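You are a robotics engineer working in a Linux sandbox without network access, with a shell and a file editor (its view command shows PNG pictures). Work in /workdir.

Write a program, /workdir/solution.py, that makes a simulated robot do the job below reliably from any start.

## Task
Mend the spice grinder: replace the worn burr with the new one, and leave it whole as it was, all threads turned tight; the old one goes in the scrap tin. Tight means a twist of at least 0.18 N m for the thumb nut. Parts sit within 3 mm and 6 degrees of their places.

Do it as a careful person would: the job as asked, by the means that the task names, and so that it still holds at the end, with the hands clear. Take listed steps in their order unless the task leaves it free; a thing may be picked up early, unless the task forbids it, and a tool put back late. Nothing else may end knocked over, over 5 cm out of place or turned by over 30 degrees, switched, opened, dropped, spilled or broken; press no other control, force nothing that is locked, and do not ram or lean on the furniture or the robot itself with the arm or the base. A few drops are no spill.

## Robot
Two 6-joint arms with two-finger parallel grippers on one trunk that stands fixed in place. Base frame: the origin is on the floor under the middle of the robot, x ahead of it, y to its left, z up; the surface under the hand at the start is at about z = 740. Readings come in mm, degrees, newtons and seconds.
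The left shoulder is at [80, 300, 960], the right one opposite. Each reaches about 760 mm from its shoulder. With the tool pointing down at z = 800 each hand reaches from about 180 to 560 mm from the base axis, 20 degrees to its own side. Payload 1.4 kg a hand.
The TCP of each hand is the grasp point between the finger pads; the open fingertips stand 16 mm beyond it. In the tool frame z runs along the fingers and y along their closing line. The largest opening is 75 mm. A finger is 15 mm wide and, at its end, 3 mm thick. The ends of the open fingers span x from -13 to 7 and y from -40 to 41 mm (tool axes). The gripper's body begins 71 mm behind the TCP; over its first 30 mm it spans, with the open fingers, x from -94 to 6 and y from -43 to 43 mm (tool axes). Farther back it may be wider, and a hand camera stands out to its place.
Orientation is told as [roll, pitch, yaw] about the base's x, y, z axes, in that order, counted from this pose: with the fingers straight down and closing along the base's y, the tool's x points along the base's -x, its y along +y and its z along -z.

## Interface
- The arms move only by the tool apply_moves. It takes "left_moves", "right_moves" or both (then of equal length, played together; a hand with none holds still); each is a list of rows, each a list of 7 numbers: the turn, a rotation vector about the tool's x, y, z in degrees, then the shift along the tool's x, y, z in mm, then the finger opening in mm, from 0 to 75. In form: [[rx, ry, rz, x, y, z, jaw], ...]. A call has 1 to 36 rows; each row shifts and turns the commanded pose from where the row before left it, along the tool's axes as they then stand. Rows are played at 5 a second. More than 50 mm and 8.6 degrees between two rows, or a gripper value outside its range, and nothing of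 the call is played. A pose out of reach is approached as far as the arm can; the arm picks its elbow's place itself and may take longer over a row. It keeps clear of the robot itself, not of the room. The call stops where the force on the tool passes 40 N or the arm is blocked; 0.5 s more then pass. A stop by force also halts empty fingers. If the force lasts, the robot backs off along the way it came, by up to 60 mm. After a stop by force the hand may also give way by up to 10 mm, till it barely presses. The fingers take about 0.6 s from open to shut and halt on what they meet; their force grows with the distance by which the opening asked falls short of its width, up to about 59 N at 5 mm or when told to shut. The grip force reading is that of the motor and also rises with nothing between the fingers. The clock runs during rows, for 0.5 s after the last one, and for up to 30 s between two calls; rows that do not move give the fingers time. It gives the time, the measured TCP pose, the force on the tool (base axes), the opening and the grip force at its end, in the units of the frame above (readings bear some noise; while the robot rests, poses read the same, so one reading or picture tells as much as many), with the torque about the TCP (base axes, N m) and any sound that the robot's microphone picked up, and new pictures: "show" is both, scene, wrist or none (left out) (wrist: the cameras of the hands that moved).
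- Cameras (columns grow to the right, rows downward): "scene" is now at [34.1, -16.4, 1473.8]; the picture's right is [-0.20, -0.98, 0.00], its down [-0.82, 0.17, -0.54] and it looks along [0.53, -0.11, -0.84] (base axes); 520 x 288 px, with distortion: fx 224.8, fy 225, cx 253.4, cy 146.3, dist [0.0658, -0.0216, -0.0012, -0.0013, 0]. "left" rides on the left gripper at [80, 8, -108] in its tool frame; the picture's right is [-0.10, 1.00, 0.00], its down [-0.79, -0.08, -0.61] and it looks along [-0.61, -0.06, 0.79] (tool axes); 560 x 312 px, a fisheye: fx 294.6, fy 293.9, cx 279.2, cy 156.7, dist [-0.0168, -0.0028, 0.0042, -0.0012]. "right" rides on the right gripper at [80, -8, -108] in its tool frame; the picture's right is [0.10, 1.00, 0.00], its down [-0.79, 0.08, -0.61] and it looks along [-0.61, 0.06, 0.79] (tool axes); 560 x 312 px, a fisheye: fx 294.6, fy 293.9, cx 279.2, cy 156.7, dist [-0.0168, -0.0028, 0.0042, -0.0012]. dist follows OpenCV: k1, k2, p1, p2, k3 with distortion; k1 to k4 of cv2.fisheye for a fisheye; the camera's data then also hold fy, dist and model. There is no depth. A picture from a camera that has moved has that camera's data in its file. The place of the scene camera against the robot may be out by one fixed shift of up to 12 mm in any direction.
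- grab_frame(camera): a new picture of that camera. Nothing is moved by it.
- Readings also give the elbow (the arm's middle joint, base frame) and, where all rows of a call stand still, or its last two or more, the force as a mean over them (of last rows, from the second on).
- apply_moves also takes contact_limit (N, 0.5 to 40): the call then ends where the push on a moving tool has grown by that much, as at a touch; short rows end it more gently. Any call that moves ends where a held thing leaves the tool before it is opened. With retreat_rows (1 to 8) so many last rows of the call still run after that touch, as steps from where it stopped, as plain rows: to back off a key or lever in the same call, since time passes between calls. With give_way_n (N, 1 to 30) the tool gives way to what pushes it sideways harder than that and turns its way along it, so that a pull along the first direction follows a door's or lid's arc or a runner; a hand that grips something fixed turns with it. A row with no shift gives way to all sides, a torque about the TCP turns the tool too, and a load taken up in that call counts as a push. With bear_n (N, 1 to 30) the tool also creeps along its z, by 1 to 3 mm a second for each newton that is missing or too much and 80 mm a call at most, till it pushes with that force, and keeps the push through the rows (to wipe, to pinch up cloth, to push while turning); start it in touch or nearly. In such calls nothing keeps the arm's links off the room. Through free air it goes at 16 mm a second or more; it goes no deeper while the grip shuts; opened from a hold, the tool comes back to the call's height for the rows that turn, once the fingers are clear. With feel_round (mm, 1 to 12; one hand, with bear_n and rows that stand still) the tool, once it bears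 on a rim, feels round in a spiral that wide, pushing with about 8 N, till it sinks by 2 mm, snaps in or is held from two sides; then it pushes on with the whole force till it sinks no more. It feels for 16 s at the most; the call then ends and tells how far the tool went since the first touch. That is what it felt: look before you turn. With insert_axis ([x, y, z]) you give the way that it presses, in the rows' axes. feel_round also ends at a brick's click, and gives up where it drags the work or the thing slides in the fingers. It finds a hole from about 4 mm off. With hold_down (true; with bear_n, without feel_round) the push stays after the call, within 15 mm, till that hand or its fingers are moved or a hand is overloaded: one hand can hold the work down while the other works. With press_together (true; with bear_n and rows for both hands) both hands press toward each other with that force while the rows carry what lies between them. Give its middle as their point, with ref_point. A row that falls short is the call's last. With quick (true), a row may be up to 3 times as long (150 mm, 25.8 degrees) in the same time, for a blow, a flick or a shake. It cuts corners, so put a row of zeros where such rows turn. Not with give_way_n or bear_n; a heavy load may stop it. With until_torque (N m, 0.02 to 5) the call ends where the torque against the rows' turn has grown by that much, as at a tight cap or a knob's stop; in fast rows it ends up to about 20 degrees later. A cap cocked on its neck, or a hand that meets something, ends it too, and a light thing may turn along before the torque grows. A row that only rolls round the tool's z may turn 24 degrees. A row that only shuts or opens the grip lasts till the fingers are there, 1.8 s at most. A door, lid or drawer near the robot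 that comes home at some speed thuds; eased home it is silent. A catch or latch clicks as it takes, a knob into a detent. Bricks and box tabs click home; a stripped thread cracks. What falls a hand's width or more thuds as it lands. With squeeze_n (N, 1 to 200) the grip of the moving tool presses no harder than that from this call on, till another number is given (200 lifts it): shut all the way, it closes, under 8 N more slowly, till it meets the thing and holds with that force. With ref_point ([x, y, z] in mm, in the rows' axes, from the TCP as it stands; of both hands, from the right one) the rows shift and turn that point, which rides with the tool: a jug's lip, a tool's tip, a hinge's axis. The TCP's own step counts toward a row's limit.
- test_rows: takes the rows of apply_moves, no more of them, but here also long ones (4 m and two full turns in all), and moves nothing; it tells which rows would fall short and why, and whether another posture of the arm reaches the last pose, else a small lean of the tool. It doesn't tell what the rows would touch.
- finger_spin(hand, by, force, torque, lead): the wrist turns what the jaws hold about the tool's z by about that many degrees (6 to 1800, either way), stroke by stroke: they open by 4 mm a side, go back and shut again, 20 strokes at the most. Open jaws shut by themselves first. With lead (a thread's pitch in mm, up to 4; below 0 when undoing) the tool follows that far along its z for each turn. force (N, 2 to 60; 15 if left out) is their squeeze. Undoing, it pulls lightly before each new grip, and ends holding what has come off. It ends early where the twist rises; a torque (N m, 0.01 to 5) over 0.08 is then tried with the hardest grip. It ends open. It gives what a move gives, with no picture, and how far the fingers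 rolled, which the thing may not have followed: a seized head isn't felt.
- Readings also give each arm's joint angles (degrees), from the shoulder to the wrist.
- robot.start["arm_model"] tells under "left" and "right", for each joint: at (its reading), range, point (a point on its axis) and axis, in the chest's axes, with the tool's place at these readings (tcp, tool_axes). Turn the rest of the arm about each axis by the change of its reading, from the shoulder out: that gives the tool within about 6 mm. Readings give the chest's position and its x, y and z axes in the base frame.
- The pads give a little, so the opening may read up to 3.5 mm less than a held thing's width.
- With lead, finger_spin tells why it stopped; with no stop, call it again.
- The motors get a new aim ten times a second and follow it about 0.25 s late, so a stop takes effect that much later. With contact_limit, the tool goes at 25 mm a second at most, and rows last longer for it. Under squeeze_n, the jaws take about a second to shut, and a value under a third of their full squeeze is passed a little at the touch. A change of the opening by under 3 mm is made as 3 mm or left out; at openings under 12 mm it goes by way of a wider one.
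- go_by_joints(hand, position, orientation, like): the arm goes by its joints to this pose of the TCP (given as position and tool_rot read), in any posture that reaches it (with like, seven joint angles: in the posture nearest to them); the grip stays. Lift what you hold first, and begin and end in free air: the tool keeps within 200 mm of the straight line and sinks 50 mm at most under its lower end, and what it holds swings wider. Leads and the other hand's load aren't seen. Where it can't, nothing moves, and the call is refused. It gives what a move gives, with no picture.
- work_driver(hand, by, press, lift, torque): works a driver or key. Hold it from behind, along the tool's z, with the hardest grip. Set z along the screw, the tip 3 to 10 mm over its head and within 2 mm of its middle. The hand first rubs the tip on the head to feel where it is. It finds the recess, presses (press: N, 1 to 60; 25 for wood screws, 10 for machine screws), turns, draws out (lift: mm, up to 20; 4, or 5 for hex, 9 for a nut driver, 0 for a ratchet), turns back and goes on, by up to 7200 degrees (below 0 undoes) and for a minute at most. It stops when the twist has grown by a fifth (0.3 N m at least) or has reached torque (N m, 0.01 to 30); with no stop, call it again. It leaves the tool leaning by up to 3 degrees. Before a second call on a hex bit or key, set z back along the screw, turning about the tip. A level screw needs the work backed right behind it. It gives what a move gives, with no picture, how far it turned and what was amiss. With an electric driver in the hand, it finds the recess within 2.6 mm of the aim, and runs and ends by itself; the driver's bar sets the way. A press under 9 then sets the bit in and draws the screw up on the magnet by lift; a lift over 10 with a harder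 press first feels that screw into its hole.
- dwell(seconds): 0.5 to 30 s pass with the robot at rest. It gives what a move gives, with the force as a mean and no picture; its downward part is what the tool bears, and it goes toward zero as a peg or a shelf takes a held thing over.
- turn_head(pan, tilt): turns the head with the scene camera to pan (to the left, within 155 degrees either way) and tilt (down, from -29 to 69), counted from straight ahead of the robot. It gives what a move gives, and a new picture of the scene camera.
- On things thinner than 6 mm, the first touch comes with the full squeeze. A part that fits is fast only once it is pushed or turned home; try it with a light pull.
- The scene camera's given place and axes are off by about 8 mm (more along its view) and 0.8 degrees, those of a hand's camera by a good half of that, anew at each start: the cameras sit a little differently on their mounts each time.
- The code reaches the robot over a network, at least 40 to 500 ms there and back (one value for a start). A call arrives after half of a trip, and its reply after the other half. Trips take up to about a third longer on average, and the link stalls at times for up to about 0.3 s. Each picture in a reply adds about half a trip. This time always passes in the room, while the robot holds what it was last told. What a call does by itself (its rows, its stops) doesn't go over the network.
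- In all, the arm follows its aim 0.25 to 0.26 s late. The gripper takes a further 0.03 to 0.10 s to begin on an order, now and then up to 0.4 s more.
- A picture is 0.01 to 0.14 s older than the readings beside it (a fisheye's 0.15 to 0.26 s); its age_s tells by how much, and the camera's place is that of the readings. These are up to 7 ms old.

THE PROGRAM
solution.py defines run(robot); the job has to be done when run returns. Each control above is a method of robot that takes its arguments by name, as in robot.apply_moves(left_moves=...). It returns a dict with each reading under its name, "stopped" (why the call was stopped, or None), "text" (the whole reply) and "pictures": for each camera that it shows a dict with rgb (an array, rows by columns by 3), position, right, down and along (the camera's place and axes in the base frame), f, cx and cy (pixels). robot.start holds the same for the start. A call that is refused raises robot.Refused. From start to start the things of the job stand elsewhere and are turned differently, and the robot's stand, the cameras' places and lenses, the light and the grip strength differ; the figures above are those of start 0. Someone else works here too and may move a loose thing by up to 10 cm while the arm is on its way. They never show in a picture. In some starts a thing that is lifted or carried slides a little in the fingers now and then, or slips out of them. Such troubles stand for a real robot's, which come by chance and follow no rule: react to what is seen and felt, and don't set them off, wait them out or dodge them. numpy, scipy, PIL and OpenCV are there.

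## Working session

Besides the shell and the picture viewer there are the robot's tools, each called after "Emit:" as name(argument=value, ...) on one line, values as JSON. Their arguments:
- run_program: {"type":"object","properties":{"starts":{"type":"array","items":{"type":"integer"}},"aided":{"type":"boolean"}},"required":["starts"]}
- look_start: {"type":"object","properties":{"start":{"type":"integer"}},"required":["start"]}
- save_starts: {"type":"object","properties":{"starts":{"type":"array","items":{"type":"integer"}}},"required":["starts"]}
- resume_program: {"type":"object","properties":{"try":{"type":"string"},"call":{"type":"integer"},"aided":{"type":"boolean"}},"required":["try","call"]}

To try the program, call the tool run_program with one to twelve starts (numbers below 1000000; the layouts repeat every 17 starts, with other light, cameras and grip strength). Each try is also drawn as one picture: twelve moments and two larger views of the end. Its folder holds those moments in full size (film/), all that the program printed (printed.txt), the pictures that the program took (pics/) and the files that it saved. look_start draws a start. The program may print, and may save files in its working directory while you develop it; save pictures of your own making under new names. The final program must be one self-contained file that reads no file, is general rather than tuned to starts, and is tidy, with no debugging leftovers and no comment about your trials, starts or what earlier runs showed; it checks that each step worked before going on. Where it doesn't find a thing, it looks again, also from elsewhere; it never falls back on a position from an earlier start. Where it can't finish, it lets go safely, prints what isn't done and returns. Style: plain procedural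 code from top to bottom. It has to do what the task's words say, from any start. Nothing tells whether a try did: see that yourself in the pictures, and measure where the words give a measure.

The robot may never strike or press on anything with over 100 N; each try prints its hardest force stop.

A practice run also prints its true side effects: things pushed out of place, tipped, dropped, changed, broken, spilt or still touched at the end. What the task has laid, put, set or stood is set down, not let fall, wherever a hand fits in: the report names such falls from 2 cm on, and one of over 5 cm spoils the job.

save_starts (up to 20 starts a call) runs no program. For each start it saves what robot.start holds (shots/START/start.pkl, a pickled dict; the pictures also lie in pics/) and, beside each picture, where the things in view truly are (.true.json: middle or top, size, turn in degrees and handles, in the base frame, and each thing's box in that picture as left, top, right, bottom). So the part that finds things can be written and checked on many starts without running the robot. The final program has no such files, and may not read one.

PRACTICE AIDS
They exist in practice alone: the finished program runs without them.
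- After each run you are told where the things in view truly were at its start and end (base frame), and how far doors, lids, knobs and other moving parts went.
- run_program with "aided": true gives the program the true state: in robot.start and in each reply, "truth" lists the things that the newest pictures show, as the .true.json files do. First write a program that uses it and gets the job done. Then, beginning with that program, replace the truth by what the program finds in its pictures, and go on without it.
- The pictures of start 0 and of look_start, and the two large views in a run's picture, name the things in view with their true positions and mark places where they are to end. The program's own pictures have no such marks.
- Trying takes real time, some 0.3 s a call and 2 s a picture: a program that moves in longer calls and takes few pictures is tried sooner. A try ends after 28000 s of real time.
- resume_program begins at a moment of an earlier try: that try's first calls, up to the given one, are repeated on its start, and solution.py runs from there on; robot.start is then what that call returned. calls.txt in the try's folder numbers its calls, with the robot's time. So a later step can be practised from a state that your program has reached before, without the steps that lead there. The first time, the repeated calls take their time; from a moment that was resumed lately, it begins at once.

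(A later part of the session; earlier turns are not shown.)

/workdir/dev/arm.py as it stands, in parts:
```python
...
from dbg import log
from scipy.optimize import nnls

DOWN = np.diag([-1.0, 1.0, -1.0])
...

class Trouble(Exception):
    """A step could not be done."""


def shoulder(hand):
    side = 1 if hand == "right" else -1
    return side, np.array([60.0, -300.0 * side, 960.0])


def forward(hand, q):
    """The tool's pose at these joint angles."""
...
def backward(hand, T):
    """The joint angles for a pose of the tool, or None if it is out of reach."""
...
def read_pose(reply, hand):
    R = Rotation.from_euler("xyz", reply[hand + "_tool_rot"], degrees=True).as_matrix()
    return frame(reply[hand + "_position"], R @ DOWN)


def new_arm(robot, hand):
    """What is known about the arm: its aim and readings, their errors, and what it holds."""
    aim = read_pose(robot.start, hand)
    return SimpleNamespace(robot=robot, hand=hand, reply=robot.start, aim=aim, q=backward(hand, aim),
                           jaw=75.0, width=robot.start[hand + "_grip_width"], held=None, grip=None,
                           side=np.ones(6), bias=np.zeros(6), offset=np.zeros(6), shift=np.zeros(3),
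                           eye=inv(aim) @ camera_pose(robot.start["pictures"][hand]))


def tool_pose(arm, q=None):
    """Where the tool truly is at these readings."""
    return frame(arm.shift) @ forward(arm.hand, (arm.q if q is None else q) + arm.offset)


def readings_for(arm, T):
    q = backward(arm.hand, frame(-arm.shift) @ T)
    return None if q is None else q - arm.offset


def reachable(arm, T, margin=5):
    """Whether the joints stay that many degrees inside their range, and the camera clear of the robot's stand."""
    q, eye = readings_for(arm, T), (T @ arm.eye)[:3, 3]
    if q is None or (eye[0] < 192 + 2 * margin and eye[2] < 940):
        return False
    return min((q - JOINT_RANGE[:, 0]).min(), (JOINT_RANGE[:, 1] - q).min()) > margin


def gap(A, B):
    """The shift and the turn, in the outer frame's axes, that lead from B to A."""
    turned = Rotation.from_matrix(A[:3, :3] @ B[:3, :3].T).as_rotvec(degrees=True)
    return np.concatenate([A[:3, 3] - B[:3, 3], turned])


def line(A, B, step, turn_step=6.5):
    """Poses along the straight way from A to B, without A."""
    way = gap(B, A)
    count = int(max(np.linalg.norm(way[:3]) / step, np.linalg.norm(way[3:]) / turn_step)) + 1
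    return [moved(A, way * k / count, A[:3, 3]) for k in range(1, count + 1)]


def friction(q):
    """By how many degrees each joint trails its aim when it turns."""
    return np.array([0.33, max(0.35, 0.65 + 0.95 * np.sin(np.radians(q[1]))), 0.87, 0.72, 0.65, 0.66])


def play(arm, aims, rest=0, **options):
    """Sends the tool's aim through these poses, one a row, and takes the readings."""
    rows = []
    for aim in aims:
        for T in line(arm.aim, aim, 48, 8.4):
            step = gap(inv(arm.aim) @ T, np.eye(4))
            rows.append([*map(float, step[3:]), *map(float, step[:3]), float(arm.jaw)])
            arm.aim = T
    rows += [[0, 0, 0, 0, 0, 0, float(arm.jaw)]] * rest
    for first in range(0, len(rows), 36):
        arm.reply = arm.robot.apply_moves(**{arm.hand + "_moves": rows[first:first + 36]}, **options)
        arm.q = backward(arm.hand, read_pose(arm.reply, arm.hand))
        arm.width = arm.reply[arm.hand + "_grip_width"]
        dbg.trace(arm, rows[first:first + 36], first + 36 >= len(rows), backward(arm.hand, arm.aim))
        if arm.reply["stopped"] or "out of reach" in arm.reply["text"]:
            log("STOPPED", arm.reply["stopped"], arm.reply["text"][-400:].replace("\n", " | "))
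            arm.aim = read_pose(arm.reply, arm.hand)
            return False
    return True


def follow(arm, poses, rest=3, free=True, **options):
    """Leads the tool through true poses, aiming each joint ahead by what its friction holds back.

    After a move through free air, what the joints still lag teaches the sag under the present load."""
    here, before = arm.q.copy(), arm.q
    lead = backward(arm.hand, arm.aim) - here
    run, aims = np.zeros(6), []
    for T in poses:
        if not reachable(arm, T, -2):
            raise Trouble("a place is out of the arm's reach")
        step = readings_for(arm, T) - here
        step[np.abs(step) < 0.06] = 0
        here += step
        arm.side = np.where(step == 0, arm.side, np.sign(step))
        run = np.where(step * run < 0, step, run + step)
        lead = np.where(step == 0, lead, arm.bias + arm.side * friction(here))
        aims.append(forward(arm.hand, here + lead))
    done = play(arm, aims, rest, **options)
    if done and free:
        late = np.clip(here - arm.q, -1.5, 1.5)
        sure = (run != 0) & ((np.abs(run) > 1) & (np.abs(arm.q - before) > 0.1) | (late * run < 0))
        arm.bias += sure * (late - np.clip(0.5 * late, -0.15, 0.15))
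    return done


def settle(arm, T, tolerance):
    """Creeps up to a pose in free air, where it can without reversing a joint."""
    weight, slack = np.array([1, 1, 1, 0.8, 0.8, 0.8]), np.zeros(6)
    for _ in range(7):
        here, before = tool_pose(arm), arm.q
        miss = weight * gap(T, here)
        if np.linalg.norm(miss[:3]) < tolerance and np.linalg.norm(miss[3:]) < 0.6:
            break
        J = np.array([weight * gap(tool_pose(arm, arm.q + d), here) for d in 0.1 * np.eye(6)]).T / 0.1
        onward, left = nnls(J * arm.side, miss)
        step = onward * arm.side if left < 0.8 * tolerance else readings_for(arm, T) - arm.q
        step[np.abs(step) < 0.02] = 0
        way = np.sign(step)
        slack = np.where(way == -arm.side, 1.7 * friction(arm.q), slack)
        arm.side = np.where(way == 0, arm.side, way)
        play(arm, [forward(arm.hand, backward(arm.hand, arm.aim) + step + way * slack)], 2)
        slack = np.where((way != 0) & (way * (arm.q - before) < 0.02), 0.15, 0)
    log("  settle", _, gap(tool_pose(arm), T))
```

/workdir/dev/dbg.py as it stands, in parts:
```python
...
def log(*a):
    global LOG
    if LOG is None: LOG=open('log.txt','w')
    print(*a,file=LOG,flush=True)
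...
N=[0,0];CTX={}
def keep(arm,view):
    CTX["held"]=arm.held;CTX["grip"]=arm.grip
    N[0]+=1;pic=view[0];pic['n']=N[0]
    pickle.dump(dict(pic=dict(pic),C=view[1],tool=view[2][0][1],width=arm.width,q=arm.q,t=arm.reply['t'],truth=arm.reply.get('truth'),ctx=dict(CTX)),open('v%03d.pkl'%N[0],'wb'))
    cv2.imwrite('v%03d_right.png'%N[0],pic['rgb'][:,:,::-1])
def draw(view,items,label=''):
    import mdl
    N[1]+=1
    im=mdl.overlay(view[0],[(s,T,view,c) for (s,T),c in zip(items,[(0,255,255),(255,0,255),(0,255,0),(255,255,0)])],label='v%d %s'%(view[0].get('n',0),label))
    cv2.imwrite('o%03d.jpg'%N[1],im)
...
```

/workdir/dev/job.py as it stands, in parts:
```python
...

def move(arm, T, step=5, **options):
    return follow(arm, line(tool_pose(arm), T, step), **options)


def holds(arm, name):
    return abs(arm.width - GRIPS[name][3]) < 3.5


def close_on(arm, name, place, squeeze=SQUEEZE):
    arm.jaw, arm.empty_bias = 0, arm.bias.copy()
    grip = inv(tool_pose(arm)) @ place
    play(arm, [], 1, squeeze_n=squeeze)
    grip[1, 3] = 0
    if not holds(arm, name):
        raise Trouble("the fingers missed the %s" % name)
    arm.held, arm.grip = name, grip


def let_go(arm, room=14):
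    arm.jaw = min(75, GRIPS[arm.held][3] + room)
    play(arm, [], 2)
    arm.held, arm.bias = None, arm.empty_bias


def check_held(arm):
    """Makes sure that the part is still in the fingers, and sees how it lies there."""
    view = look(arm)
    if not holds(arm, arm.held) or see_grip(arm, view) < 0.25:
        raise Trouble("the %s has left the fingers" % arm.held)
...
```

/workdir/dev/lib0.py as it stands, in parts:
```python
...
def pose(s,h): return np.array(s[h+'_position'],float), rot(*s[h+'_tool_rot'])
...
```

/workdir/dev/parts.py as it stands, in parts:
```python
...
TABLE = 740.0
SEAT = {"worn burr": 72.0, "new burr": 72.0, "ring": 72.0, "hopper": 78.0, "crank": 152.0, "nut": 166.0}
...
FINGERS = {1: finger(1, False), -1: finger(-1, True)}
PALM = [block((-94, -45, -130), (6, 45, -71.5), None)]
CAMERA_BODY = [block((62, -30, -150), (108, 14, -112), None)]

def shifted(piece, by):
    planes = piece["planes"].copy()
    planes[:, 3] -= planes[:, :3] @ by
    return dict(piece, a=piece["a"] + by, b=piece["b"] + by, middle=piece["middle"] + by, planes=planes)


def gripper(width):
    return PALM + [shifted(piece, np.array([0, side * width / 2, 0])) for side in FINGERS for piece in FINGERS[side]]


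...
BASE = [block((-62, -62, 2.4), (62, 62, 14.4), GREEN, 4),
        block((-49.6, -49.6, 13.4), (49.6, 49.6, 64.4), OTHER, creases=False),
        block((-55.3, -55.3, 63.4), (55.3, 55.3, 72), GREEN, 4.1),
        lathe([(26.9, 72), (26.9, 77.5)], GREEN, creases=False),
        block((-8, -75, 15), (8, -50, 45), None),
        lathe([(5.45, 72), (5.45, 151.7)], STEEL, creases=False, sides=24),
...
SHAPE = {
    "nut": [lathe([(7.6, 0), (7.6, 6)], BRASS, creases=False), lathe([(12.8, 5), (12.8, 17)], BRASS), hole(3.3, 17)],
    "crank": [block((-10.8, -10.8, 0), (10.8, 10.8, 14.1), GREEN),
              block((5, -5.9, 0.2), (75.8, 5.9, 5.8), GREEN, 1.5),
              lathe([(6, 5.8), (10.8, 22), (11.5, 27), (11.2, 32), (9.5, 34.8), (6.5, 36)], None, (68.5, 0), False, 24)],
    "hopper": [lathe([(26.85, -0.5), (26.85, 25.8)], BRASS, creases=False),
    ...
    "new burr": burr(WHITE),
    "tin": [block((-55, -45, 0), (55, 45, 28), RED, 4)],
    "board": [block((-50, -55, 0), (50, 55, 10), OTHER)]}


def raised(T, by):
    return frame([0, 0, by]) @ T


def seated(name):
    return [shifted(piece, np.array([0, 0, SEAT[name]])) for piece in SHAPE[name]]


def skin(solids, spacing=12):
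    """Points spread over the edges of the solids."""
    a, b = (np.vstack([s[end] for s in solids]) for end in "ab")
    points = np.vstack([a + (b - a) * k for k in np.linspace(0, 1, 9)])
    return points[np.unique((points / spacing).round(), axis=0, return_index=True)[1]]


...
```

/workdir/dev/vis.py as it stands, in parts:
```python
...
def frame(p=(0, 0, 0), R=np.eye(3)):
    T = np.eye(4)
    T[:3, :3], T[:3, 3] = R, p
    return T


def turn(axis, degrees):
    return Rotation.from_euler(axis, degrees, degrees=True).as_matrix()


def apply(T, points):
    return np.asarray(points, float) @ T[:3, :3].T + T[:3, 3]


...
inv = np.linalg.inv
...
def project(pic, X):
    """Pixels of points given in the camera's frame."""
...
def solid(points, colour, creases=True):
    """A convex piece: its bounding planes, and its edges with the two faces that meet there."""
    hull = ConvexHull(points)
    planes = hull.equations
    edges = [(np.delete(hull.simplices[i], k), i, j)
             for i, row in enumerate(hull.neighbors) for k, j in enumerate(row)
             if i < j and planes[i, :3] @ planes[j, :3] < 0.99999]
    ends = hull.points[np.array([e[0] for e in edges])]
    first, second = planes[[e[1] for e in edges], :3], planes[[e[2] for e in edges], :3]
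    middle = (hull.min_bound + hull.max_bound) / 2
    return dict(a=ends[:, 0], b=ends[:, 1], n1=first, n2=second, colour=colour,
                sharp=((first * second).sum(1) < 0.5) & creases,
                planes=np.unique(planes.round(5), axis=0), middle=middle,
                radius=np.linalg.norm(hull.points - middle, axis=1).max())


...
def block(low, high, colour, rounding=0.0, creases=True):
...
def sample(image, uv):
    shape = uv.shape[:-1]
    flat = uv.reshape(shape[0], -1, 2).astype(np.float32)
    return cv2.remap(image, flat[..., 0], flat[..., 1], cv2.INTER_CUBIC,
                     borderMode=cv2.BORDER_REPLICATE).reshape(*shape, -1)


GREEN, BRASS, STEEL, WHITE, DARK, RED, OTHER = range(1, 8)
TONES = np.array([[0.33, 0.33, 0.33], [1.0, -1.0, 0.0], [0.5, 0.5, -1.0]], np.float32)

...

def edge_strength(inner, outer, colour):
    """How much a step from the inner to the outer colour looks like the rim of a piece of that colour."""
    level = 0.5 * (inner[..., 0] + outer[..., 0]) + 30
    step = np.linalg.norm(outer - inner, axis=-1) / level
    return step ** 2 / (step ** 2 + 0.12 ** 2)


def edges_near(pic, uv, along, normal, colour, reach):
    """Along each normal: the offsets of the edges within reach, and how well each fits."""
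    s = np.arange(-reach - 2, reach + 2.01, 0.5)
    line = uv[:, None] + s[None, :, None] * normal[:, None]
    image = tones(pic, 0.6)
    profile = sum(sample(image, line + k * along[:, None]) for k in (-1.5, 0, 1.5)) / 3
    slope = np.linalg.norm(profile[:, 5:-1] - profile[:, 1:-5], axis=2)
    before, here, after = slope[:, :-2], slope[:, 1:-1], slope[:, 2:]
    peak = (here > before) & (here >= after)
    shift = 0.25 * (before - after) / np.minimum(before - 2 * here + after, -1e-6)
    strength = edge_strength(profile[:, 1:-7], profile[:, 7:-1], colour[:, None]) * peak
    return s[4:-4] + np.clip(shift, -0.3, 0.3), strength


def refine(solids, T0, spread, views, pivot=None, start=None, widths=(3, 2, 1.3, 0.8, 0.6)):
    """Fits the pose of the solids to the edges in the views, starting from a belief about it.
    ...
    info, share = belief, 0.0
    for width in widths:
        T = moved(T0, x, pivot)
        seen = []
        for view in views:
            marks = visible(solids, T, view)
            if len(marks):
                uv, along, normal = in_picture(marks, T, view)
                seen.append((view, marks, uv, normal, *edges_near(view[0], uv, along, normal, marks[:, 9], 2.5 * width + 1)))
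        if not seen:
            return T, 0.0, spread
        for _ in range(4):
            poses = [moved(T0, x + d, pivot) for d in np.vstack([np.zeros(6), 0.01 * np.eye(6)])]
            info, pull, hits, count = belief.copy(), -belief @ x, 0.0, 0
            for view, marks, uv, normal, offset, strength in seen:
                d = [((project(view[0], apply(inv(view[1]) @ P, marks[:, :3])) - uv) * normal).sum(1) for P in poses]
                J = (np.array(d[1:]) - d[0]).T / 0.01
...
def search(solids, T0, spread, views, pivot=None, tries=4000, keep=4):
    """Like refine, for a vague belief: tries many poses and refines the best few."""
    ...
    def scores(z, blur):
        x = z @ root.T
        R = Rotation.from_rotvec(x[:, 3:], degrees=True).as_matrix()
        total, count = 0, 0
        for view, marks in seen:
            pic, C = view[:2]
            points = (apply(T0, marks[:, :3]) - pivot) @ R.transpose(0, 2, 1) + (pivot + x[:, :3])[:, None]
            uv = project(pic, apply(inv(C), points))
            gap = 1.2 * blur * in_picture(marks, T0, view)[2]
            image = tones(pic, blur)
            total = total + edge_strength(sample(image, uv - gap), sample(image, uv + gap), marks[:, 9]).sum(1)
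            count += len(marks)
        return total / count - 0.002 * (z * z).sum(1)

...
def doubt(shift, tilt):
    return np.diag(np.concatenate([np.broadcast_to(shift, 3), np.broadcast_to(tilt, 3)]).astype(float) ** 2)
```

View /tmp/a.png

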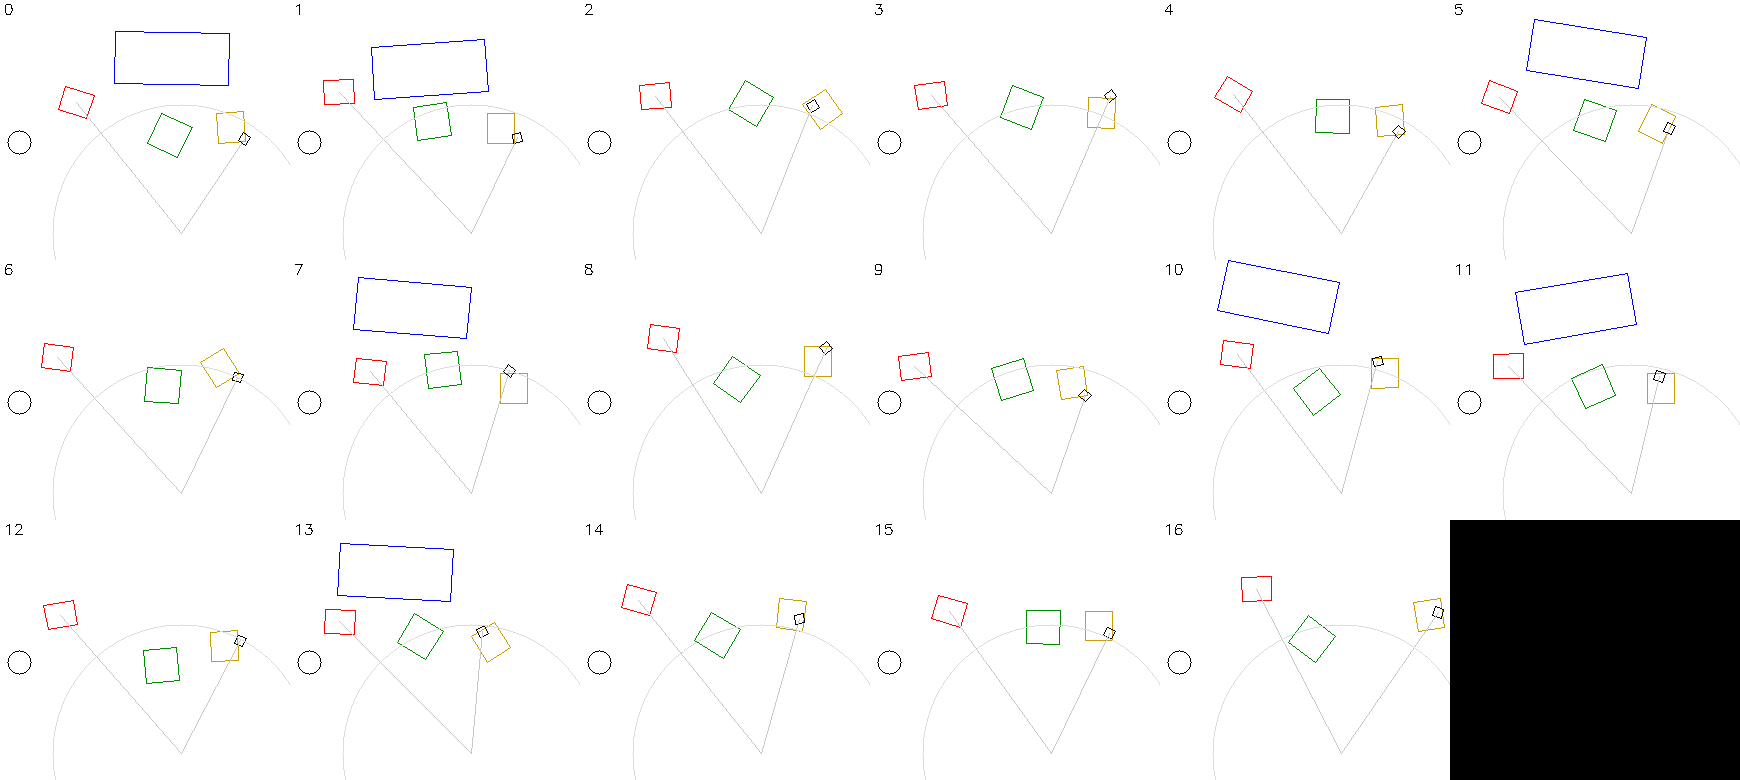

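```bash
cd /workdir/dev; python - <<'E'
s=open('vis.py').read()
s=s.replace('''    return dict(a=ends[:, 0], b=ends[:, 1], n1=first, n2=second, colour=colour,
''','''    return dict(a=ends[:, 0], b=ends[:, 1], n1=first, n2=second, colour=colour,
                faces=hull.points[hull.simplices],
''')
s=s.replace('''GREEN, BRASS, STEEL, WHITE, DARK, RED, OTHER = range(1, 8)
''','''GREEN, BRASS, STEEL, WHITE, DARK, RED, PALE, WOOD, OTHER = range(1, 10)
''')
s=s.replace('''def edge_strength(inner, outer, colour):
    """How much a step from the inner to the outer colour looks like the rim of a piece of that colour."""''','''def edge_strength(inner, outer):
    """How much a step from the inner to the outer colour looks like an edge."""''')
s=s.replace('def edges_near(pic, uv, along, normal, colour, reach)','def edges_near(pic, uv, along, normal, reach)').replace('profile[:, 7:-1], colour[:, None])','profile[:, 7:-1])').replace('normal, marks[:, 9], 2.5','normal, 2.5').replace('sample(image, uv + gap), marks[:, 9])','sample(image, uv + gap))')
open('vis.py','w').write(s)

s=open('arm.py').read()
s=s.replace('''class Trouble(Exception):
    """A step could not be done."""
''','''class Trouble(Exception):
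    """A step did not work. Its arguments say why, and which things have to be looked for anew."""
''')
s=s.replace('''            arm.aim = read_pose(arm.reply, arm.hand)
            return False
    return True
''','''            arm.aim = read_pose(arm.reply, arm.hand)
            raise Trouble("the arm was stopped (%s)" % arm.reply["stopped"])
''')
s=s.replace('''    done = play(arm, aims, rest, **options)
    if done and free:''','''    play(arm, aims, rest)
    if free:''').replace('''(late - np.clip(0.5 * late, -0.15, 0.15))
    return done
''','''(late - np.clip(0.5 * late, -0.15, 0.15))
''').replace('def follow(arm, poses, rest=3, free=True, **options)','def follow(arm, poses, rest=3, free=True)')
s=s[:s.index('def settle')]+'''def move(arm, T, step=5, **options):
    follow(arm, line(tool_pose(arm), T, step), **options)


def settle(arm, T, tolerance):
    """Creeps up to a point in free air with the elbow and the wrist, whose friction costs the least way."""
    if np.linalg.norm(gap(T, tool_pose(arm))[:3]) > 4:
        move(arm, T)
    weight, slack = np.array([1, 1, 0.5]), np.zeros(6)
    for _ in range(6):
        here, before = tool_pose(arm), arm.q
        miss = weight * gap(T, here)[:3]
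        if np.linalg.norm(miss) < tolerance:
            break
        J = np.array([weight * gap(tool_pose(arm, arm.q + d), here)[:3] for d in 0.1 * np.eye(6)]).T / 0.1
        options = []
        for joints in ([3], [4], [2], [3, 4], [2, 4], [2, 3], [2, 3, 4]):
            step = np.zeros(6)
            step[joints] = np.linalg.solve(J[:, joints].T @ J[:, joints] + 0.5 * np.eye(len(joints)), J[:, joints].T @ miss)
            options.append((np.linalg.norm(J @ step - miss) + 0.15 * len(joints) + 0.2 * (step * arm.side < 0).sum(), step))
        step = min(options, key=lambda option: option[0])[1]
        way = np.sign(step)
        slack = np.where(way == -arm.side, 1.35 * friction(arm.q), slack)
        arm.side = np.where(way == 0, arm.side, way)
        play(arm, [forward(arm.hand, backward(arm.hand, arm.aim) + 0.9 * step + way * slack)], 2)
        slack = np.where((way != 0) & (way * (arm.q - before) < 0.3 * np.abs(step)), 0.12, 0)
    log("  settle", _, gap(tool_pose(arm), T))
'''
s=s.replace('from scipy.optimize import nnls\n','')
s=s.replace('''jaw=75.0, width=robot.start[hand + "_grip_width"], held=None, grip=None,
                           side=np.ones(6), bias=np.zeros(6), offset''','''jaw=75.0, width=robot.start[hand + "_grip_width"], held=None, grip=None, span=None,
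                           side=np.ones(6), bias=np.zeros(6), empty_bias=None, offset''')
open('arm.py','w').write(s)

s=open('parts.py').read()
s=s.replace('''CAMERA_BODY = [block((62, -30, -150), (108, 14, -112), None)]''','''WRIST_AND_CAMERA = [block((-90, -45, -260), (2, 45, -130), None), block((62, -30, -150), (108, 14, -112), None)]''')
s=s.replace('''a=piece["a"] + by, b=piece["b"] + by, middle=piece["middle"] + by, planes=planes)''','''planes=planes, **{key: piece[key] + by for key in ("a", "b", "middle", "faces")})''')
s=s.replace('''    "tin": [block((-55, -45, 0), (55, 45, 28), RED, 4)],
    "board": [block((-50, -55, 0), (50, 55, 10), OTHER)]}
''','''    "tin": [block((-53, -43, 0), (53, 43, 2), RED)]
           + [block((x - 1.2, -43, 0), (x + 1.2, 43, 28), RED) for x in (-53.8, 53.8)]
           + [block((-53, y - 1.2, 0), (53, y + 1.2, 28), RED) for y in (-43.8, 43.8)],
    "board": [block((-50, -55, 0), (50, 55, 10), PALE)]}

# The tilts at which a round part can lie on a table, and the same for the crank as turns about its x and y.
RESTS = {"nut": (0, 90, 180), "ring": (0, 90, 180), "hopper": (0, 72, 153), "crank": (0, 90, 180),
         "worn burr": (0, 118, 90, 180, 28), "new burr": (0, 118, 90, 180, 28)}
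CRANK_RESTS = ((0, 0), (90, 0), (-90, 0), (180, -15))
''')
s=s[:s.index('def skin')]+'''def corners(solids):
    return np.unique(np.vstack([s["faces"].reshape(-1, 3) for s in solids]), axis=0)


def skin(solids, spacing=12):
    """Points spread over the faces of the solids, with all their corners."""
    count = int(100 / spacing)
    shares = np.array([(i, j, count - i - j) for i in range(count + 1) for j in range(count + 1 - i)]) / count
    points = (shares @ np.vstack([s["faces"] for s in solids])).reshape(-1, 3)
    return np.vstack([corners(solids), points[np.unique((points / spacing).round(), axis=0, return_index=True)[1]]])


def clearance(points, things):
    """About how far the points stay from the things, each a list of solids with its pose."""
    least = 100.0
    for solids, T in things:
        local = apply(inv(T), points)
        for s in solids:
            near = local[np.linalg.norm(local - s["middle"], axis=1) < s["radius"] + least]
            if len(near):
                least = min(least, (near @ s["planes"][:, :3].T + s["planes"][:, 3]).max(1).min())
    return least
'''
open('parts.py','w').write(s)
E
cat > find.py <<'E'
from parts import *

# Brightness, red against green and green against blue, as logarithms against the table's: mean and spread.
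HUES = {GREEN: ((-0.55, -0.48, -0.2), (0.4, 0.11, 0.09)), BRASS: ((-0.45, 0.03, 0.55), (0.45, 0.13, 0.2)),
        STEEL: ((-0.2, -0.21, -0.17), (0.4, 0.06, 0.06)), WHITE: ((0.45, -0.27, -0.26), (0.3, 0.05, 0.06)),
        DARK: ((-1.1, -0.04, 0.0), (0.25, 0.08, 0.09)), RED: ((-0.4, 0.78, -0.13), (0.35, 0.2, 0.1)),
        PALE: ((0.72, -0.2, -0.06), (0.15, 0.05, 0.06)), WOOD: ((-0.05, 0.0, 0.0), (0.25, 0.05, 0.06))}
TABLE_GRID = np.stack(np.meshgrid(np.arange(220, 780, 5.0), np.arange(-760, 300, 5.0), TABLE, indexing="ij"), -1)[:, :, 0]


def pixels_of(view, points):
    """Where points of the room show in a view; those behind the camera land outside the picture."""
    X = apply(inv(view[1]), points)
    return np.where(X[..., 2:] > 5, project(view[0], X), -10)


def pick(image, uv):
    """The values of an image at these pixels, and zero outside it."""
    u, v = np.round(uv[..., 0]).astype(int), np.round(uv[..., 1]).astype(int)
    height, width = image.shape
    return image[v.clip(0, height - 1), u.clip(0, width - 1)] * ((u >= 0) & (u < width) & (v >= 0) & (v < height))


def paint(view, items, value):
    """An image of things in a view, each piece drawn over those before it with the value for its colour."""
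    image = np.zeros(view[0]["rgb"].shape[:2], np.uint8)
    for solids, T in items:
        for s in solids:
            X = apply(inv(view[1]) @ T, np.vstack([s["a"], s["b"], (s["a"] + s["b"]) / 2]))
            if (X[:, 2] > 5).any():
                outline_uv = project(view[0], X[X[:, 2] > 5]).round().astype(np.int32)
                cv2.fillConvexPoly(image, cv2.convexHull(outline_uv), value(s["colour"]))
    return image


def grown(mask, by):
    return cv2.dilate(mask.astype(np.uint8), cv2.getStructuringElement(cv2.MORPH_ELLIPSE, (2 * by + 1, 2 * by + 1))) > 0


def colours_of(shape):
    """The colours by which a shape is told from the rest."""
    colours = {s["colour"] for s in shape} & set(HUES)
    return colours - {STEEL} if len(colours) > 1 else colours


def likeness(view, colours):
    """How much each pixel looks like one of the colours, and where neither the hand nor a known thing can mislead."""
    pic, hand, known = view[0], view[2][:1], view[2][1:]
    hand = grown(paint(view, hand, lambda colour: 1), 3)
    uv = pixels_of(view, TABLE_GRID[16:76, 30:190].reshape(-1, 3))
    uv = uv[pick(~hand & (paint(view, known, lambda colour: 1) == 0), uv)].round().astype(int)
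    logs = np.log(cv2.GaussianBlur(pic["rgb"].astype(np.float32), (0, 0), 0.8) + 10)
    if len(uv) < 20:
        return np.zeros(hand.shape), np.zeros_like(hand)
    hue = (logs - np.median(logs[uv[:, 1], uv[:, 0]], axis=0)) @ np.array([[1 / 3, 1 / 3, 1 / 3], [1, -1, 0], [0, 1, -1]]).T
    fits = {colour: np.exp(-0.5 * (((hue - mean) / spread) ** 2).sum(2)) for colour, (mean, spread) in HUES.items()}
    alike = colours | {STEEL, WHITE} if colours & {STEEL, WHITE} else colours
    own, other = sum(fits[c] for c in colours), sum(fits[c] for c in HUES if c not in alike)
    clear = ~hand & ~grown(paint(view, known, lambda colour: int(colour in alike or colour not in HUES)), 2)
    return own / (own + other + 0.003) * clear, clear


def colour_match(shape, T, views, maps, shifts=np.zeros((1, 3))):
    """For each shift of the pose: how much more the shape's silhouette has its colours than the rim round it."""
    colours, total, seen = colours_of(shape), np.zeros(len(shifts)), 0.0
    for view, (like, clear) in zip(views, maps):
        drawn = paint(view, [(shape, T)], lambda colour: 2 if colour in colours else 1)
        inside, rim = (np.argwhere(mask)[:, ::-1] for mask in (drawn == 2, grown(drawn, 4) & (drawn == 0)))
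        if min(len(inside), len(rim)) > 20:
            way = pixels_of(view, T[:3, 3] + shifts) - pixels_of(view, T[:3, 3])
            inside, rim = (uv[::len(uv) // 200 + 1] + way[:, None] for uv in (inside, rim))
            total += pick(like, inside).mean(1) - 0.7 * pick(like, rim).mean(1)
            seen += pick(clear, inside).mean()
    return total / max(seen, 0.4 * len(views) + 0.2)


def likely_spots(shape, views, maps, count):
    """The places on the table where the views agree on a patch of the shape's colours and size."""
    size = np.ptp(corners(shape), axis=0)
    uvs = [pixels_of(view, TABLE_GRID + [0, 0, size[2] / 2]) for view in views]
    like, clear = (sum(pick(pair[k], uv) for pair, uv in zip(maps, uvs)) for k in (0, 1))
    above, width = like / np.maximum(clear, min(len(views), 1.5)), size[:2].min() / 5
    patch = cv2.GaussianBlur(above, (0, 0), 0.3 * width) - cv2.GaussianBlur(above, (0, 0), 0.9 * width)
    peaks = np.flatnonzero((patch == cv2.dilate(patch, np.ones((7, 7)))) & (patch > 0.02))
    return list(TABLE_GRID.reshape(-1, 3)[peaks[np.argsort(-patch.ravel()[peaks])[:count]]])


def resting_turns(name):
    """The orientations in which a thing may be met."""
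    yaws = [turn("z", yaw) for yaw in range(0, 360, 15)]
    if name == "crank":
        return [yaw @ turn("xy", rest) for rest in CRANK_RESTS for yaw in yaws]
    if name in RESTS:
        return [yaw @ turn("y", tilt) for tilt in RESTS[name] for yaw in (yaws if tilt % 180 else yaws[:1])]
    return yaws if name == "grinder" else yaws[:12]


def best_pose(shape, turns, spots, views, maps, spread):
    """Tries the shape in each orientation round each spot. Gives the pose that fits best, and how well from 0 to 1."""
    points, tried = corners(shape), []
    steps = np.linspace(-1, 1, 13) * (12 + 0.15 * np.ptp(points, axis=0).max())
    shifts = np.array([(x, y, 0) for x in steps for y in steps])
    for spot in spots:
        for R in turns:
            low, high = (points @ R.T).min(0), (points @ R.T).max(0)
            T = frame(spot - [(low[0] + high[0]) / 2, (low[1] + high[1]) / 2, low[2]], R)
            match = colour_match(shape, T, views, maps, shifts)
            tried.append((match.max(), frame(shifts[match.argmax()]) @ T))
    fits = [(np.eye(4), 0.0)]
    for first, T in sorted(tried, key=lambda one: -one[0])[:10]:
        T, share, _ = refine(shape, T, spread, views, apply(T, points.mean(0)))
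        fits.append((T, np.sqrt(share * max(colour_match(shape, T, views, maps)[0], 0))))
        log("    try %.2f -> share %.2f all %.2f" % (first, share, fits[-1][1]), T[:3, 3], T[:3, 2])
    return max(fits, key=lambda fit: fit[1])
E
cat > c2.py <<'E'
import sys,glob,pickle,time,os
from find import *
import mdl,dbg,find
find.log=lambda *a:None
def V(run,n):
    d=pickle.load(open('%s/v%03d.pkl'%(run,n),'rb'));pic={k:v for k,v in d['pic'].items() if not isinstance(k,tuple)}
    return (pic,d['C'],[(gripper(d['width']),d['tool'])])
def yaw_of(T): return np.degrees(np.arctan2(-T[0, 1], T[1, 1]))
ims=[]
for run in sorted(glob.glob('/workdir/runs/013_start*')):
    n,N,arm,(bench,)=pickle.load(open(run+'/cp_unscrew.pkl','rb'))
    G=BASE+[p for nm in bench.fitted for p in seated(nm)]
    vs=[V(run,N[0]-k) for k in (4,1,0)];known=[];found=[]
    for name in('grinder','tin','board','new burr'):
        t=time.time();shape=G if name=='grinder' else SHAPE[name]
        views=[(v[0],v[1],v[2]+known) for v in (vs[2:] if name=='grinder' else vs)]
        maps=[likeness(v,colours_of(shape)) for v in views]
        spots=likely_spots(shape,views,maps,4)
        if name=='new burr': spots+=[p+[0,0,10] for p in spots]
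        T,sc=best_pose(shape,resting_turns(name),spots,views,maps,doubt([4,4,2],[2,2,8]))
        ref=bench.grinder if name=='grinder' else bench.places[name]
        print(run[-3:],name,'%.2f'%sc,T[:3,3]-ref[:3,3],'yaw %.0f'%((yaw_of(T)-yaw_of(ref)+180)%360-180),'tilt %.0f'%np.degrees(np.arccos(T[2,2])),'spots',np.array([np.linalg.norm((p-ref[:3,3])[:2]) for p in spots[:4]]).round(),'%.1fs'%(time.time()-t),flush=True)
        known.append((shape,ref if name=='grinder' else T))
E
python c2.py
```

```text
rt0 grinder 0.83 [-1.31 -0.44 -0.29] yaw 0 tilt 0 spots [  2. 354. 237. 385.] 1.1s
rt0 tin 0.71 [-2.52  4.    0.18] yaw 178 tilt 2 spots [9.] 0.9s
rt0 board 0.63 [ 0.04 -0.46 -1.61] yaw -180 tilt 5 spots [ 11. 350.] 0.8s
rt0 new burr 0.71 [ 2.74 -3.66 -9.98] yaw 35 tilt 0 spots [  4. 224. 276. 322.] 4.0s
t10 grinder 0.85 [-1.09  0.3  -0.64] yaw 0 tilt 0 spots [ 10. 233.] 0.8s
t10 tin 0.65 [-0.72  2.47 -0.78] yaw 177 tilt 2 spots [6.] 0.8s
t10 board 0.54 [ 1.73 -1.31 -3.51] yaw -179 tilt 3 spots [ 11. 297. 412. 356.] 1.0s
t10 new burr 0.65 [-5.66  5.95  6.55] yaw -55 tilt 90 spots [  6. 401. 228. 347.] 4.1s
t14 grinder 0.82 [-2.19 -0.41 -2.58] yaw -0 tilt 0 spots [ 53. 267.] 0.9s
t14 tin 0.70 [-0.43  3.32 -2.56] yaw 180 tilt 2 spots [9.] 0.9s
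t14 board 0.49 [-1.17  1.58 -2.83] yaw -180 tilt 1 spots [ 21. 302. 497. 361.] 1.0s
t14 new burr 0.63 [-0.21  1.92 -1.18] yaw -9 tilt 1 spots [  2. 289.  53. 526.] 4.4s
rt2 grinder 0.72 [-1.41  0.21 -2.77] yaw -90 tilt 0 spots [ 38. 233.] 0.9s
rt2 tin 0.73 [-0.77  7.19 -3.46] yaw -178 tilt 2 spots [12.] 0.9s
rt2 board 0.46 [ 3.56 -2.48 -4.25] yaw -179 tilt 5 spots [4.] 0.8s
rt2 new burr 0.59 [ 1.83 -2.28 -3.74] yaw -24 tilt 28 spots [  2.  69. 311. 543.] 3.9s
rt4 grinder 0.80 [-2.05  0.9  -1.74] yaw 0 tilt 0 spots [13.] 0.8s
rt4 tin 0.76 [-3.79  1.87  0.88] yaw -179 tilt 2 spots [9.] 0.9s
rt4 board 0.50 [-1.53 -0.54 -1.41] yaw -178 tilt 4 spots [12.] 0.9s
rt4 new burr 0.71 [ 3.57 -3.03 -8.38] yaw 135 tilt 0 spots [  2. 555.  49. 476.] 4.0s
rt5 grinder 0.81 [-2.01 -2.08 -2.4 ] yaw -0 tilt 0 spots [ 30. 150. 295.] 1.0s
rt5 tin 0.67 [-1.08  6.2  -1.79] yaw 178 tilt 2 spots [2.] 0.8s
rt5 board 0.63 [ 3.15 -2.27 -6.37] yaw -179 tilt 1 spots [ 13. 344. 398. 387.] 0.9s
rt5 new burr 0.66 [ 4.   -2.36 -9.59] yaw -66 tilt 0 spots [  3. 208. 414. 246.] 3.9s
rt8 grinder 0.85 [-1.9   0.59 -1.62] yaw 0 tilt 0 spots [  9. 292.] 0.8s
rt8 tin 0.67 [-0.32  2.56 -0.3 ] yaw 177 tilt 2 spots [14.] 0.9s
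rt8 board 0.60 [ 3.01  3.02 -3.9 ] yaw 93 tilt 5 spots [ 10. 394. 539.] 1.0s
rt8 new burr 0.81 [  8.96  -4.31 -10.05] yaw -40 tilt 1 spots [  6. 295.  92. 583.] 4.0s
rt9 grinder 0.81 [-2.3  -0.88 -2.32] yaw 0 tilt 0 spots [ 39. 176. 671.] 1.0s
rt9 tin 0.70 [-11.29   2.51  -1.28] yaw 178 tilt 2 spots [9.] 0.9s
rt9 board 0.60 [ 1.99  0.85 -2.98] yaw -178 tilt 1 spots [ 15. 412. 328. 456.] 1.0s
rt9 new burr 0.69 [ 2.08  0.43 -0.55] yaw -47 tilt 0 spots [  6. 411. 350. 383.] 3.8s
```

```bash
cd /workdir/dev; python - <<'E'
s=open('parts.py').read()
s=s.replace('''PALM = [block((-94, -45, -130), (6, 45, -71.5), None)]''','''PALM = [block((-94, -45, -130), (6, 45, -71.5), None), block((-62, -45, -72), (-22, 45, -61), None)]''')
s=s.replace('''def gripper(width):
    return PALM + [shifted(piece, np.array([0, side * width / 2, 0])) for side in FINGERS for piece in FINGERS[side]]
''','''def gripper(width):
    return PALM + [shifted(piece, np.array([0, side * width / 2, 0])) for side in FINGERS for piece in FINGERS[side]]
''')
open('parts.py','w').write(s)
E
cat > way.py <<'E'
from find import *
from functools import lru_cache


def tool_at(p, pitch, yaw):
    """The tool's pose with the closing line level and the fingers leaning ahead by pitch."""
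    return frame(p, turn("z", yaw) @ turn("y", -pitch) @ DOWN)


def wrapped(angle):
    return (angle + 180) % 360 - 180


def heading(v):
    return np.degrees(np.arctan2(v[1], v[0]))


def bearing(arm, p):
    return heading(p - shoulder(arm.hand)[1])


def distance(arm, p):
    return np.linalg.norm((p - shoulder(arm.hand)[1])[:2])


def polar(arm, radius, angle, z):
    base = shoulder(arm.hand)[1]
    return np.array([base[0], base[1], z]) + turn("z", angle) @ [radius, 0, 0]


def yaw_of(T):
    return heading(T[:3, 1]) - 90


def tilt_of(T):
    return np.degrees(np.arccos(np.clip(T[2, 2], -1, 1)))


def upright(T):
    return frame(T[:3, 3], turn("z", yaw_of(T)))


def facing(arm, p, pitch, side, back, height):
    """A pose of the tool that far before and above a point, turned by side from the arm's bearing to it."""
    yaw = bearing(arm, p) + side
    return tool_at(p + turn("z", yaw) @ [-back, 0, height], pitch, yaw)


def grinder_shape(bench, without=()):
    return BASE + [piece for name in bench.fitted if name not in without for piece in seated(name)]


def things(bench, without=()):
    """All that is known to stand on the table, as solids with their poses."""
    loose = [(SHAPE[name], T) for name, T in bench.places.items() if name not in without]
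    return loose + ([] if bench.grinder is None or "grinder" in without else [(grinder_shape(bench, without), bench.grinder)])


@lru_cache
def hand_skin(width):
    return np.vstack([skin(gripper(width) + WRIST_AND_CAMERA), skin([s for s in gripper(width) if s["colour"]], 5)])


@lru_cache
def part_skin(name):
    return skin(SHAPE[name], 8)


def hand_points(arm):
    """Points on the hand and on what it holds, in the tool's frame."""
    points = hand_skin(round(max(arm.jaw, arm.width)))
    return np.vstack([points, apply(arm.grip, part_skin(arm.held))]) if arm.held else points


def room(points, T, others):
    """How far the points of the hand at this pose stay from the table and from the other things."""
    placed = apply(T, points)
    return min(placed[:, 2].min() - TABLE, clearance(placed, others))


def is_free(arm, bench, poses, margin):
    """Whether the hand can take all these poses with that much room round it."""
    points, others = hand_points(arm), things(bench)
    return all(reachable(arm, T, 3) for T in poses) and all(room(points, T, others) > margin for T in poses)


def by_joints(arm, A, B):
    """Poses from A to B on the way along which all joints turn evenly."""
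    a, b = readings_for(arm, A), readings_for(arm, B)
    count = int((np.abs(b - a) / [4, 4, 5, 6, 6, 7]).max()) + 1
    return [tool_pose(arm, a + (b - a) * k / count) for k in range(1, count + 1)]


def way_out(arm, T, level, radius):
    """Poses from T straight up to that level, as far as the arm reaches, and then back to that distance from its base."""
    way = [T]
    while True:
        T = way[-1]
        up, back = raised(T, 20), frame(turn("z", bearing(arm, T[:3, 3])) @ [-20, 0, 0]) @ T
        if T[2, 3] < level and reachable(arm, up, 4):
            way.append(up)
        elif distance(arm, T[:3, 3]) > radius and reachable(arm, back, 4):
            way.append(back)
        else:
            return way


def travel(arm, bench, goal):
    """Goes to a pose by the lowest way that stays clear of the things on the table."""
    start = tool_pose(arm)
    far = abs(bearing(arm, goal[:3, 3]) - bearing(arm, start[:3, 3])) > 12
    points, others = hand_points(arm), things(bench)
    for margin in (20, 10):
        for level in np.arange(min(start[2, 3], goal[2, 3]), 1080, 20):
            out, back = (way_out(arm, T, level, 490 if far else 800) for T in (start, goal))
            aloft = [tool_at(polar(arm, 330, bearing(arm, T[:3, 3]), level), 25, bearing(arm, T[:3, 3])) for T in (start, goal)]
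            for via in ([], aloft) if level > 1000 else ([],):
                stops = [out[-1]] + via + [back[-1]]
                across = [T for A, B in zip(stops, stops[1:]) for T in by_joints(arm, A, B)]
                if is_free(arm, bench, across, margin) and all(room(points, T, others) > 2 for T in out[2:] + back[2:]):
                    log("  travel", margin, int(level), len(via), goal[:3, 3], len(out), len(across), len(back))
                    return follow(arm, out[1:] + across + back[::-1][1:], 5)
    raise Trouble("there is no clear way for the hand")
E
cat > see.py <<'E'
from way import *
from scipy.optimize import least_squares


def look(arm):
    """A view from the hand's camera: the picture, the camera's true pose, and what hides part of it."""
    pic = arm.robot.grab_frame(camera=arm.hand)["pictures"][arm.hand]
    tool = tool_pose(arm)
    view = pic, tool @ arm.eye, [(gripper(arm.width), tool)] + ([(SHAPE[arm.held], tool @ arm.grip)] if arm.held else [])
    dbg.keep(arm, view)
    return view


def behind(view, others):
    """The view with more things that may hide what is looked for."""
    return view[0], view[1], view[2] + others


def look_from(arm, bench, goals):
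    """A view from the first of these poses that is free, as a list that is empty where none is."""
    for goal in goals:
        if is_free(arm, bench, [goal], 15):
            travel(arm, bench, goal)
            return [look(arm)]
    return []


def overview(arm, bench, radius, angles):
    """Views of the table from high above."""
    return [view for angle in angles
            for view in look_from(arm, bench, [tool_at(polar(arm, radius, angle, z), pitch, angle)
                                               for pitch in (0, 8, 16, 30) for z in (1010, 980)])]


def close_views(arm, bench, p):
    """Views of a point from near by, from the left, the right and the front."""
    stances = ((22, 45, 70), (35, 70, 60), (45, 95, 55), (22, 70, 130), (40, 130, 130))
    return [view for side in (-40, 40, 0)
            for view in look_from(arm, bench, [facing(arm, p, pitch, share * side, back, height)
                                               for pitch, back, height in stances for share in (1, 0.6)])]


def find_camera_mount(arm):
    """Finds how the hand's camera truly sits from where the fingers show in its pictures."""
    nominal, T, spread = arm.eye, np.eye(4), doubt([6, 4, 7], 0.3)
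    for arm.jaw, fit in ((75, search), (20, refine), (48, refine)):
        play(arm, [], 4)
        T, share, spread = fit(gripper(arm.width), T, spread, [(look(arm)[0], nominal, [])], nominal[:3, 3])
        log("mount", arm.width, round(share, 2), gap(inv(T) @ nominal, nominal))
    arm.eye, arm.jaw = inv(T) @ nominal, 75


def fit_arm(arm, sightings, grinder):
    """Fits the errors of the arm's readings and the grinder's place to where the camera saw the grinder."""
    home = backward(arm.hand, tool_at(polar(arm, 320, 0, 880), 0, 0))

    def unpack(x):
        arm.offset = x[:6]
        arm.shift = forward(arm.hand, home)[:3, 3] - forward(arm.hand, home + x[:6])[:3, 3] + x[6:9]
        return frame([x[9], x[10], TABLE], turn("z", x[11]))

    def misses(x):
        place, out = unpack(x), [x[:9] / [0.7, 1, 1, 4, 3, 3, 3, 3, 8]]
        for q, seen, weight in sightings:
            tool = tool_pose(arm, q)
            step = gap(place, tool @ seen)
            step[:3] += np.cross(np.radians(step[3:]), tool[:3, 3] - place[:3, 3])
            out.append(weight @ step)
        return np.concatenate(out)

    start = np.concatenate([arm.offset, np.zeros(3), grinder[:2, 3], [yaw_of(grinder)]])
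    fit = least_squares(misses, start, loss="soft_l1", f_scale=2)
    dbg.CTX["fit"] = (fit.x, np.abs(fit.fun[9:]).reshape(-1, 6).max(1))
    return unpack(fit.x)


SURVEY = [(25, 0, 60, 250), (30, -45, 30, 225), (30, 45, 30, 225), (15, 0, 20, 235), (45, 0, 70, 200),
          (45, 35, 115, 110), (30, 0, 130, 90), (45, -35, 115, 110), (25, -35, 130, 100)]


def survey(arm, bench):
    """Looks at the grinder from several sides to learn its place and the errors of the arm's readings."""
    shape, sightings, misses = grinder_shape(bench, ["crank"]), [], 0
    for stance in SURVEY:
        for view in look_from(arm, bench, [facing(arm, bench.grinder[:3, 3], *stance)]):
            tool = tool_pose(arm)
            seen, share, spread = search(shape, bench.grinder, doubt(4, 1.5) if sightings else doubt(12, 3.5), [view], tool[:3, 3])
            dbg.draw(view, [(shape, seen)], "survey %.2f" % share)
            log("survey", stance, round(share, 2), gap(seen, bench.grinder))
            if share > 0.48:
                sightings.append((arm.q, inv(tool) @ seen, np.linalg.cholesky(inv(spread + doubt(0.5, 0.15))).T))
                bench.grinder = fit_arm(arm, sightings, bench.grinder)
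                if len(sightings) == 3 and "crank" in bench.fitted:
                    log("arm", *dbg.CTX["fit"])
            else:
                misses += 1
        if misses > 1:
            return False
    log("arm", *dbg.CTX.get("fit", ()))
    return len(sightings) > 2


def recognise(bench, name, views, spots=None):
    """Looks for a thing in the views, at these spots or all over the table. Gives its pose and how well it fits."""
    shape = grinder_shape(bench) if name == "grinder" else SHAPE[name]
    views = [behind(view, things(bench, [name])) for view in views]
    maps = [likeness(view, colours_of(shape)) for view in views]
    if spots is None:
        spots = likely_spots(shape, views, maps, 4)
        if name in SEAT:
            spots += list(apply(bench.grinder, [(x, y, 72) for x in (-40, 40) for y in (-40, 40)] + [(0, 0, SEAT[name])]))
    if name in SEAT and "board" in bench.places:
        spots = spots + [p + [0, 0, 10] for p in spots if np.abs(apply(inv(bench.places["board"]), p)).max() < 75]
    T, fit = best_pose(shape, resting_turns(name), spots, views, maps, doubt([4, 4, 2], [3, 3, 8]))
    dbg.draws(views, shape, T, "%s %.2f" % (name, fit))
    log("  recognise", name, round(fit, 2), T[:3, 3], T[:3, 2], round(yaw_of(T)))
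    return T, fit


def on_table(T):
    return frame([T[0, 3], T[1, 3], TABLE], turn("z", yaw_of(T)))


def find_grinder(arm, bench):
    """Finds the grinder, and with it the errors of the arm's readings."""
    before, bench.grinder = bench.grinder, None
    for radius, angles in ((280, (-12, 12, 32)), (250, (-30, 0, 22, 45)), (340, (40, 20, 0, -20))):
        views = overview(arm, bench, radius, angles)
        T, fit = max((recognise(bench, "grinder", [view]) for view in views), key=lambda found: found[1])
        if fit > 0.5:
            bench.grinder = on_table(T)
            turns = [frame(R=turn("z", angle)) for angle in (0, 90, 180, 270)]
            if before is not None:
                bench.grinder = min((bench.grinder @ R for R in turns), key=lambda G: abs(gap(G, before)[5]))
            elif not survey(arm, bench):
                continue
            return
    bench.grinder = before
    raise Trouble("the grinder is not to be found")
E
```

```text
(no output)
```

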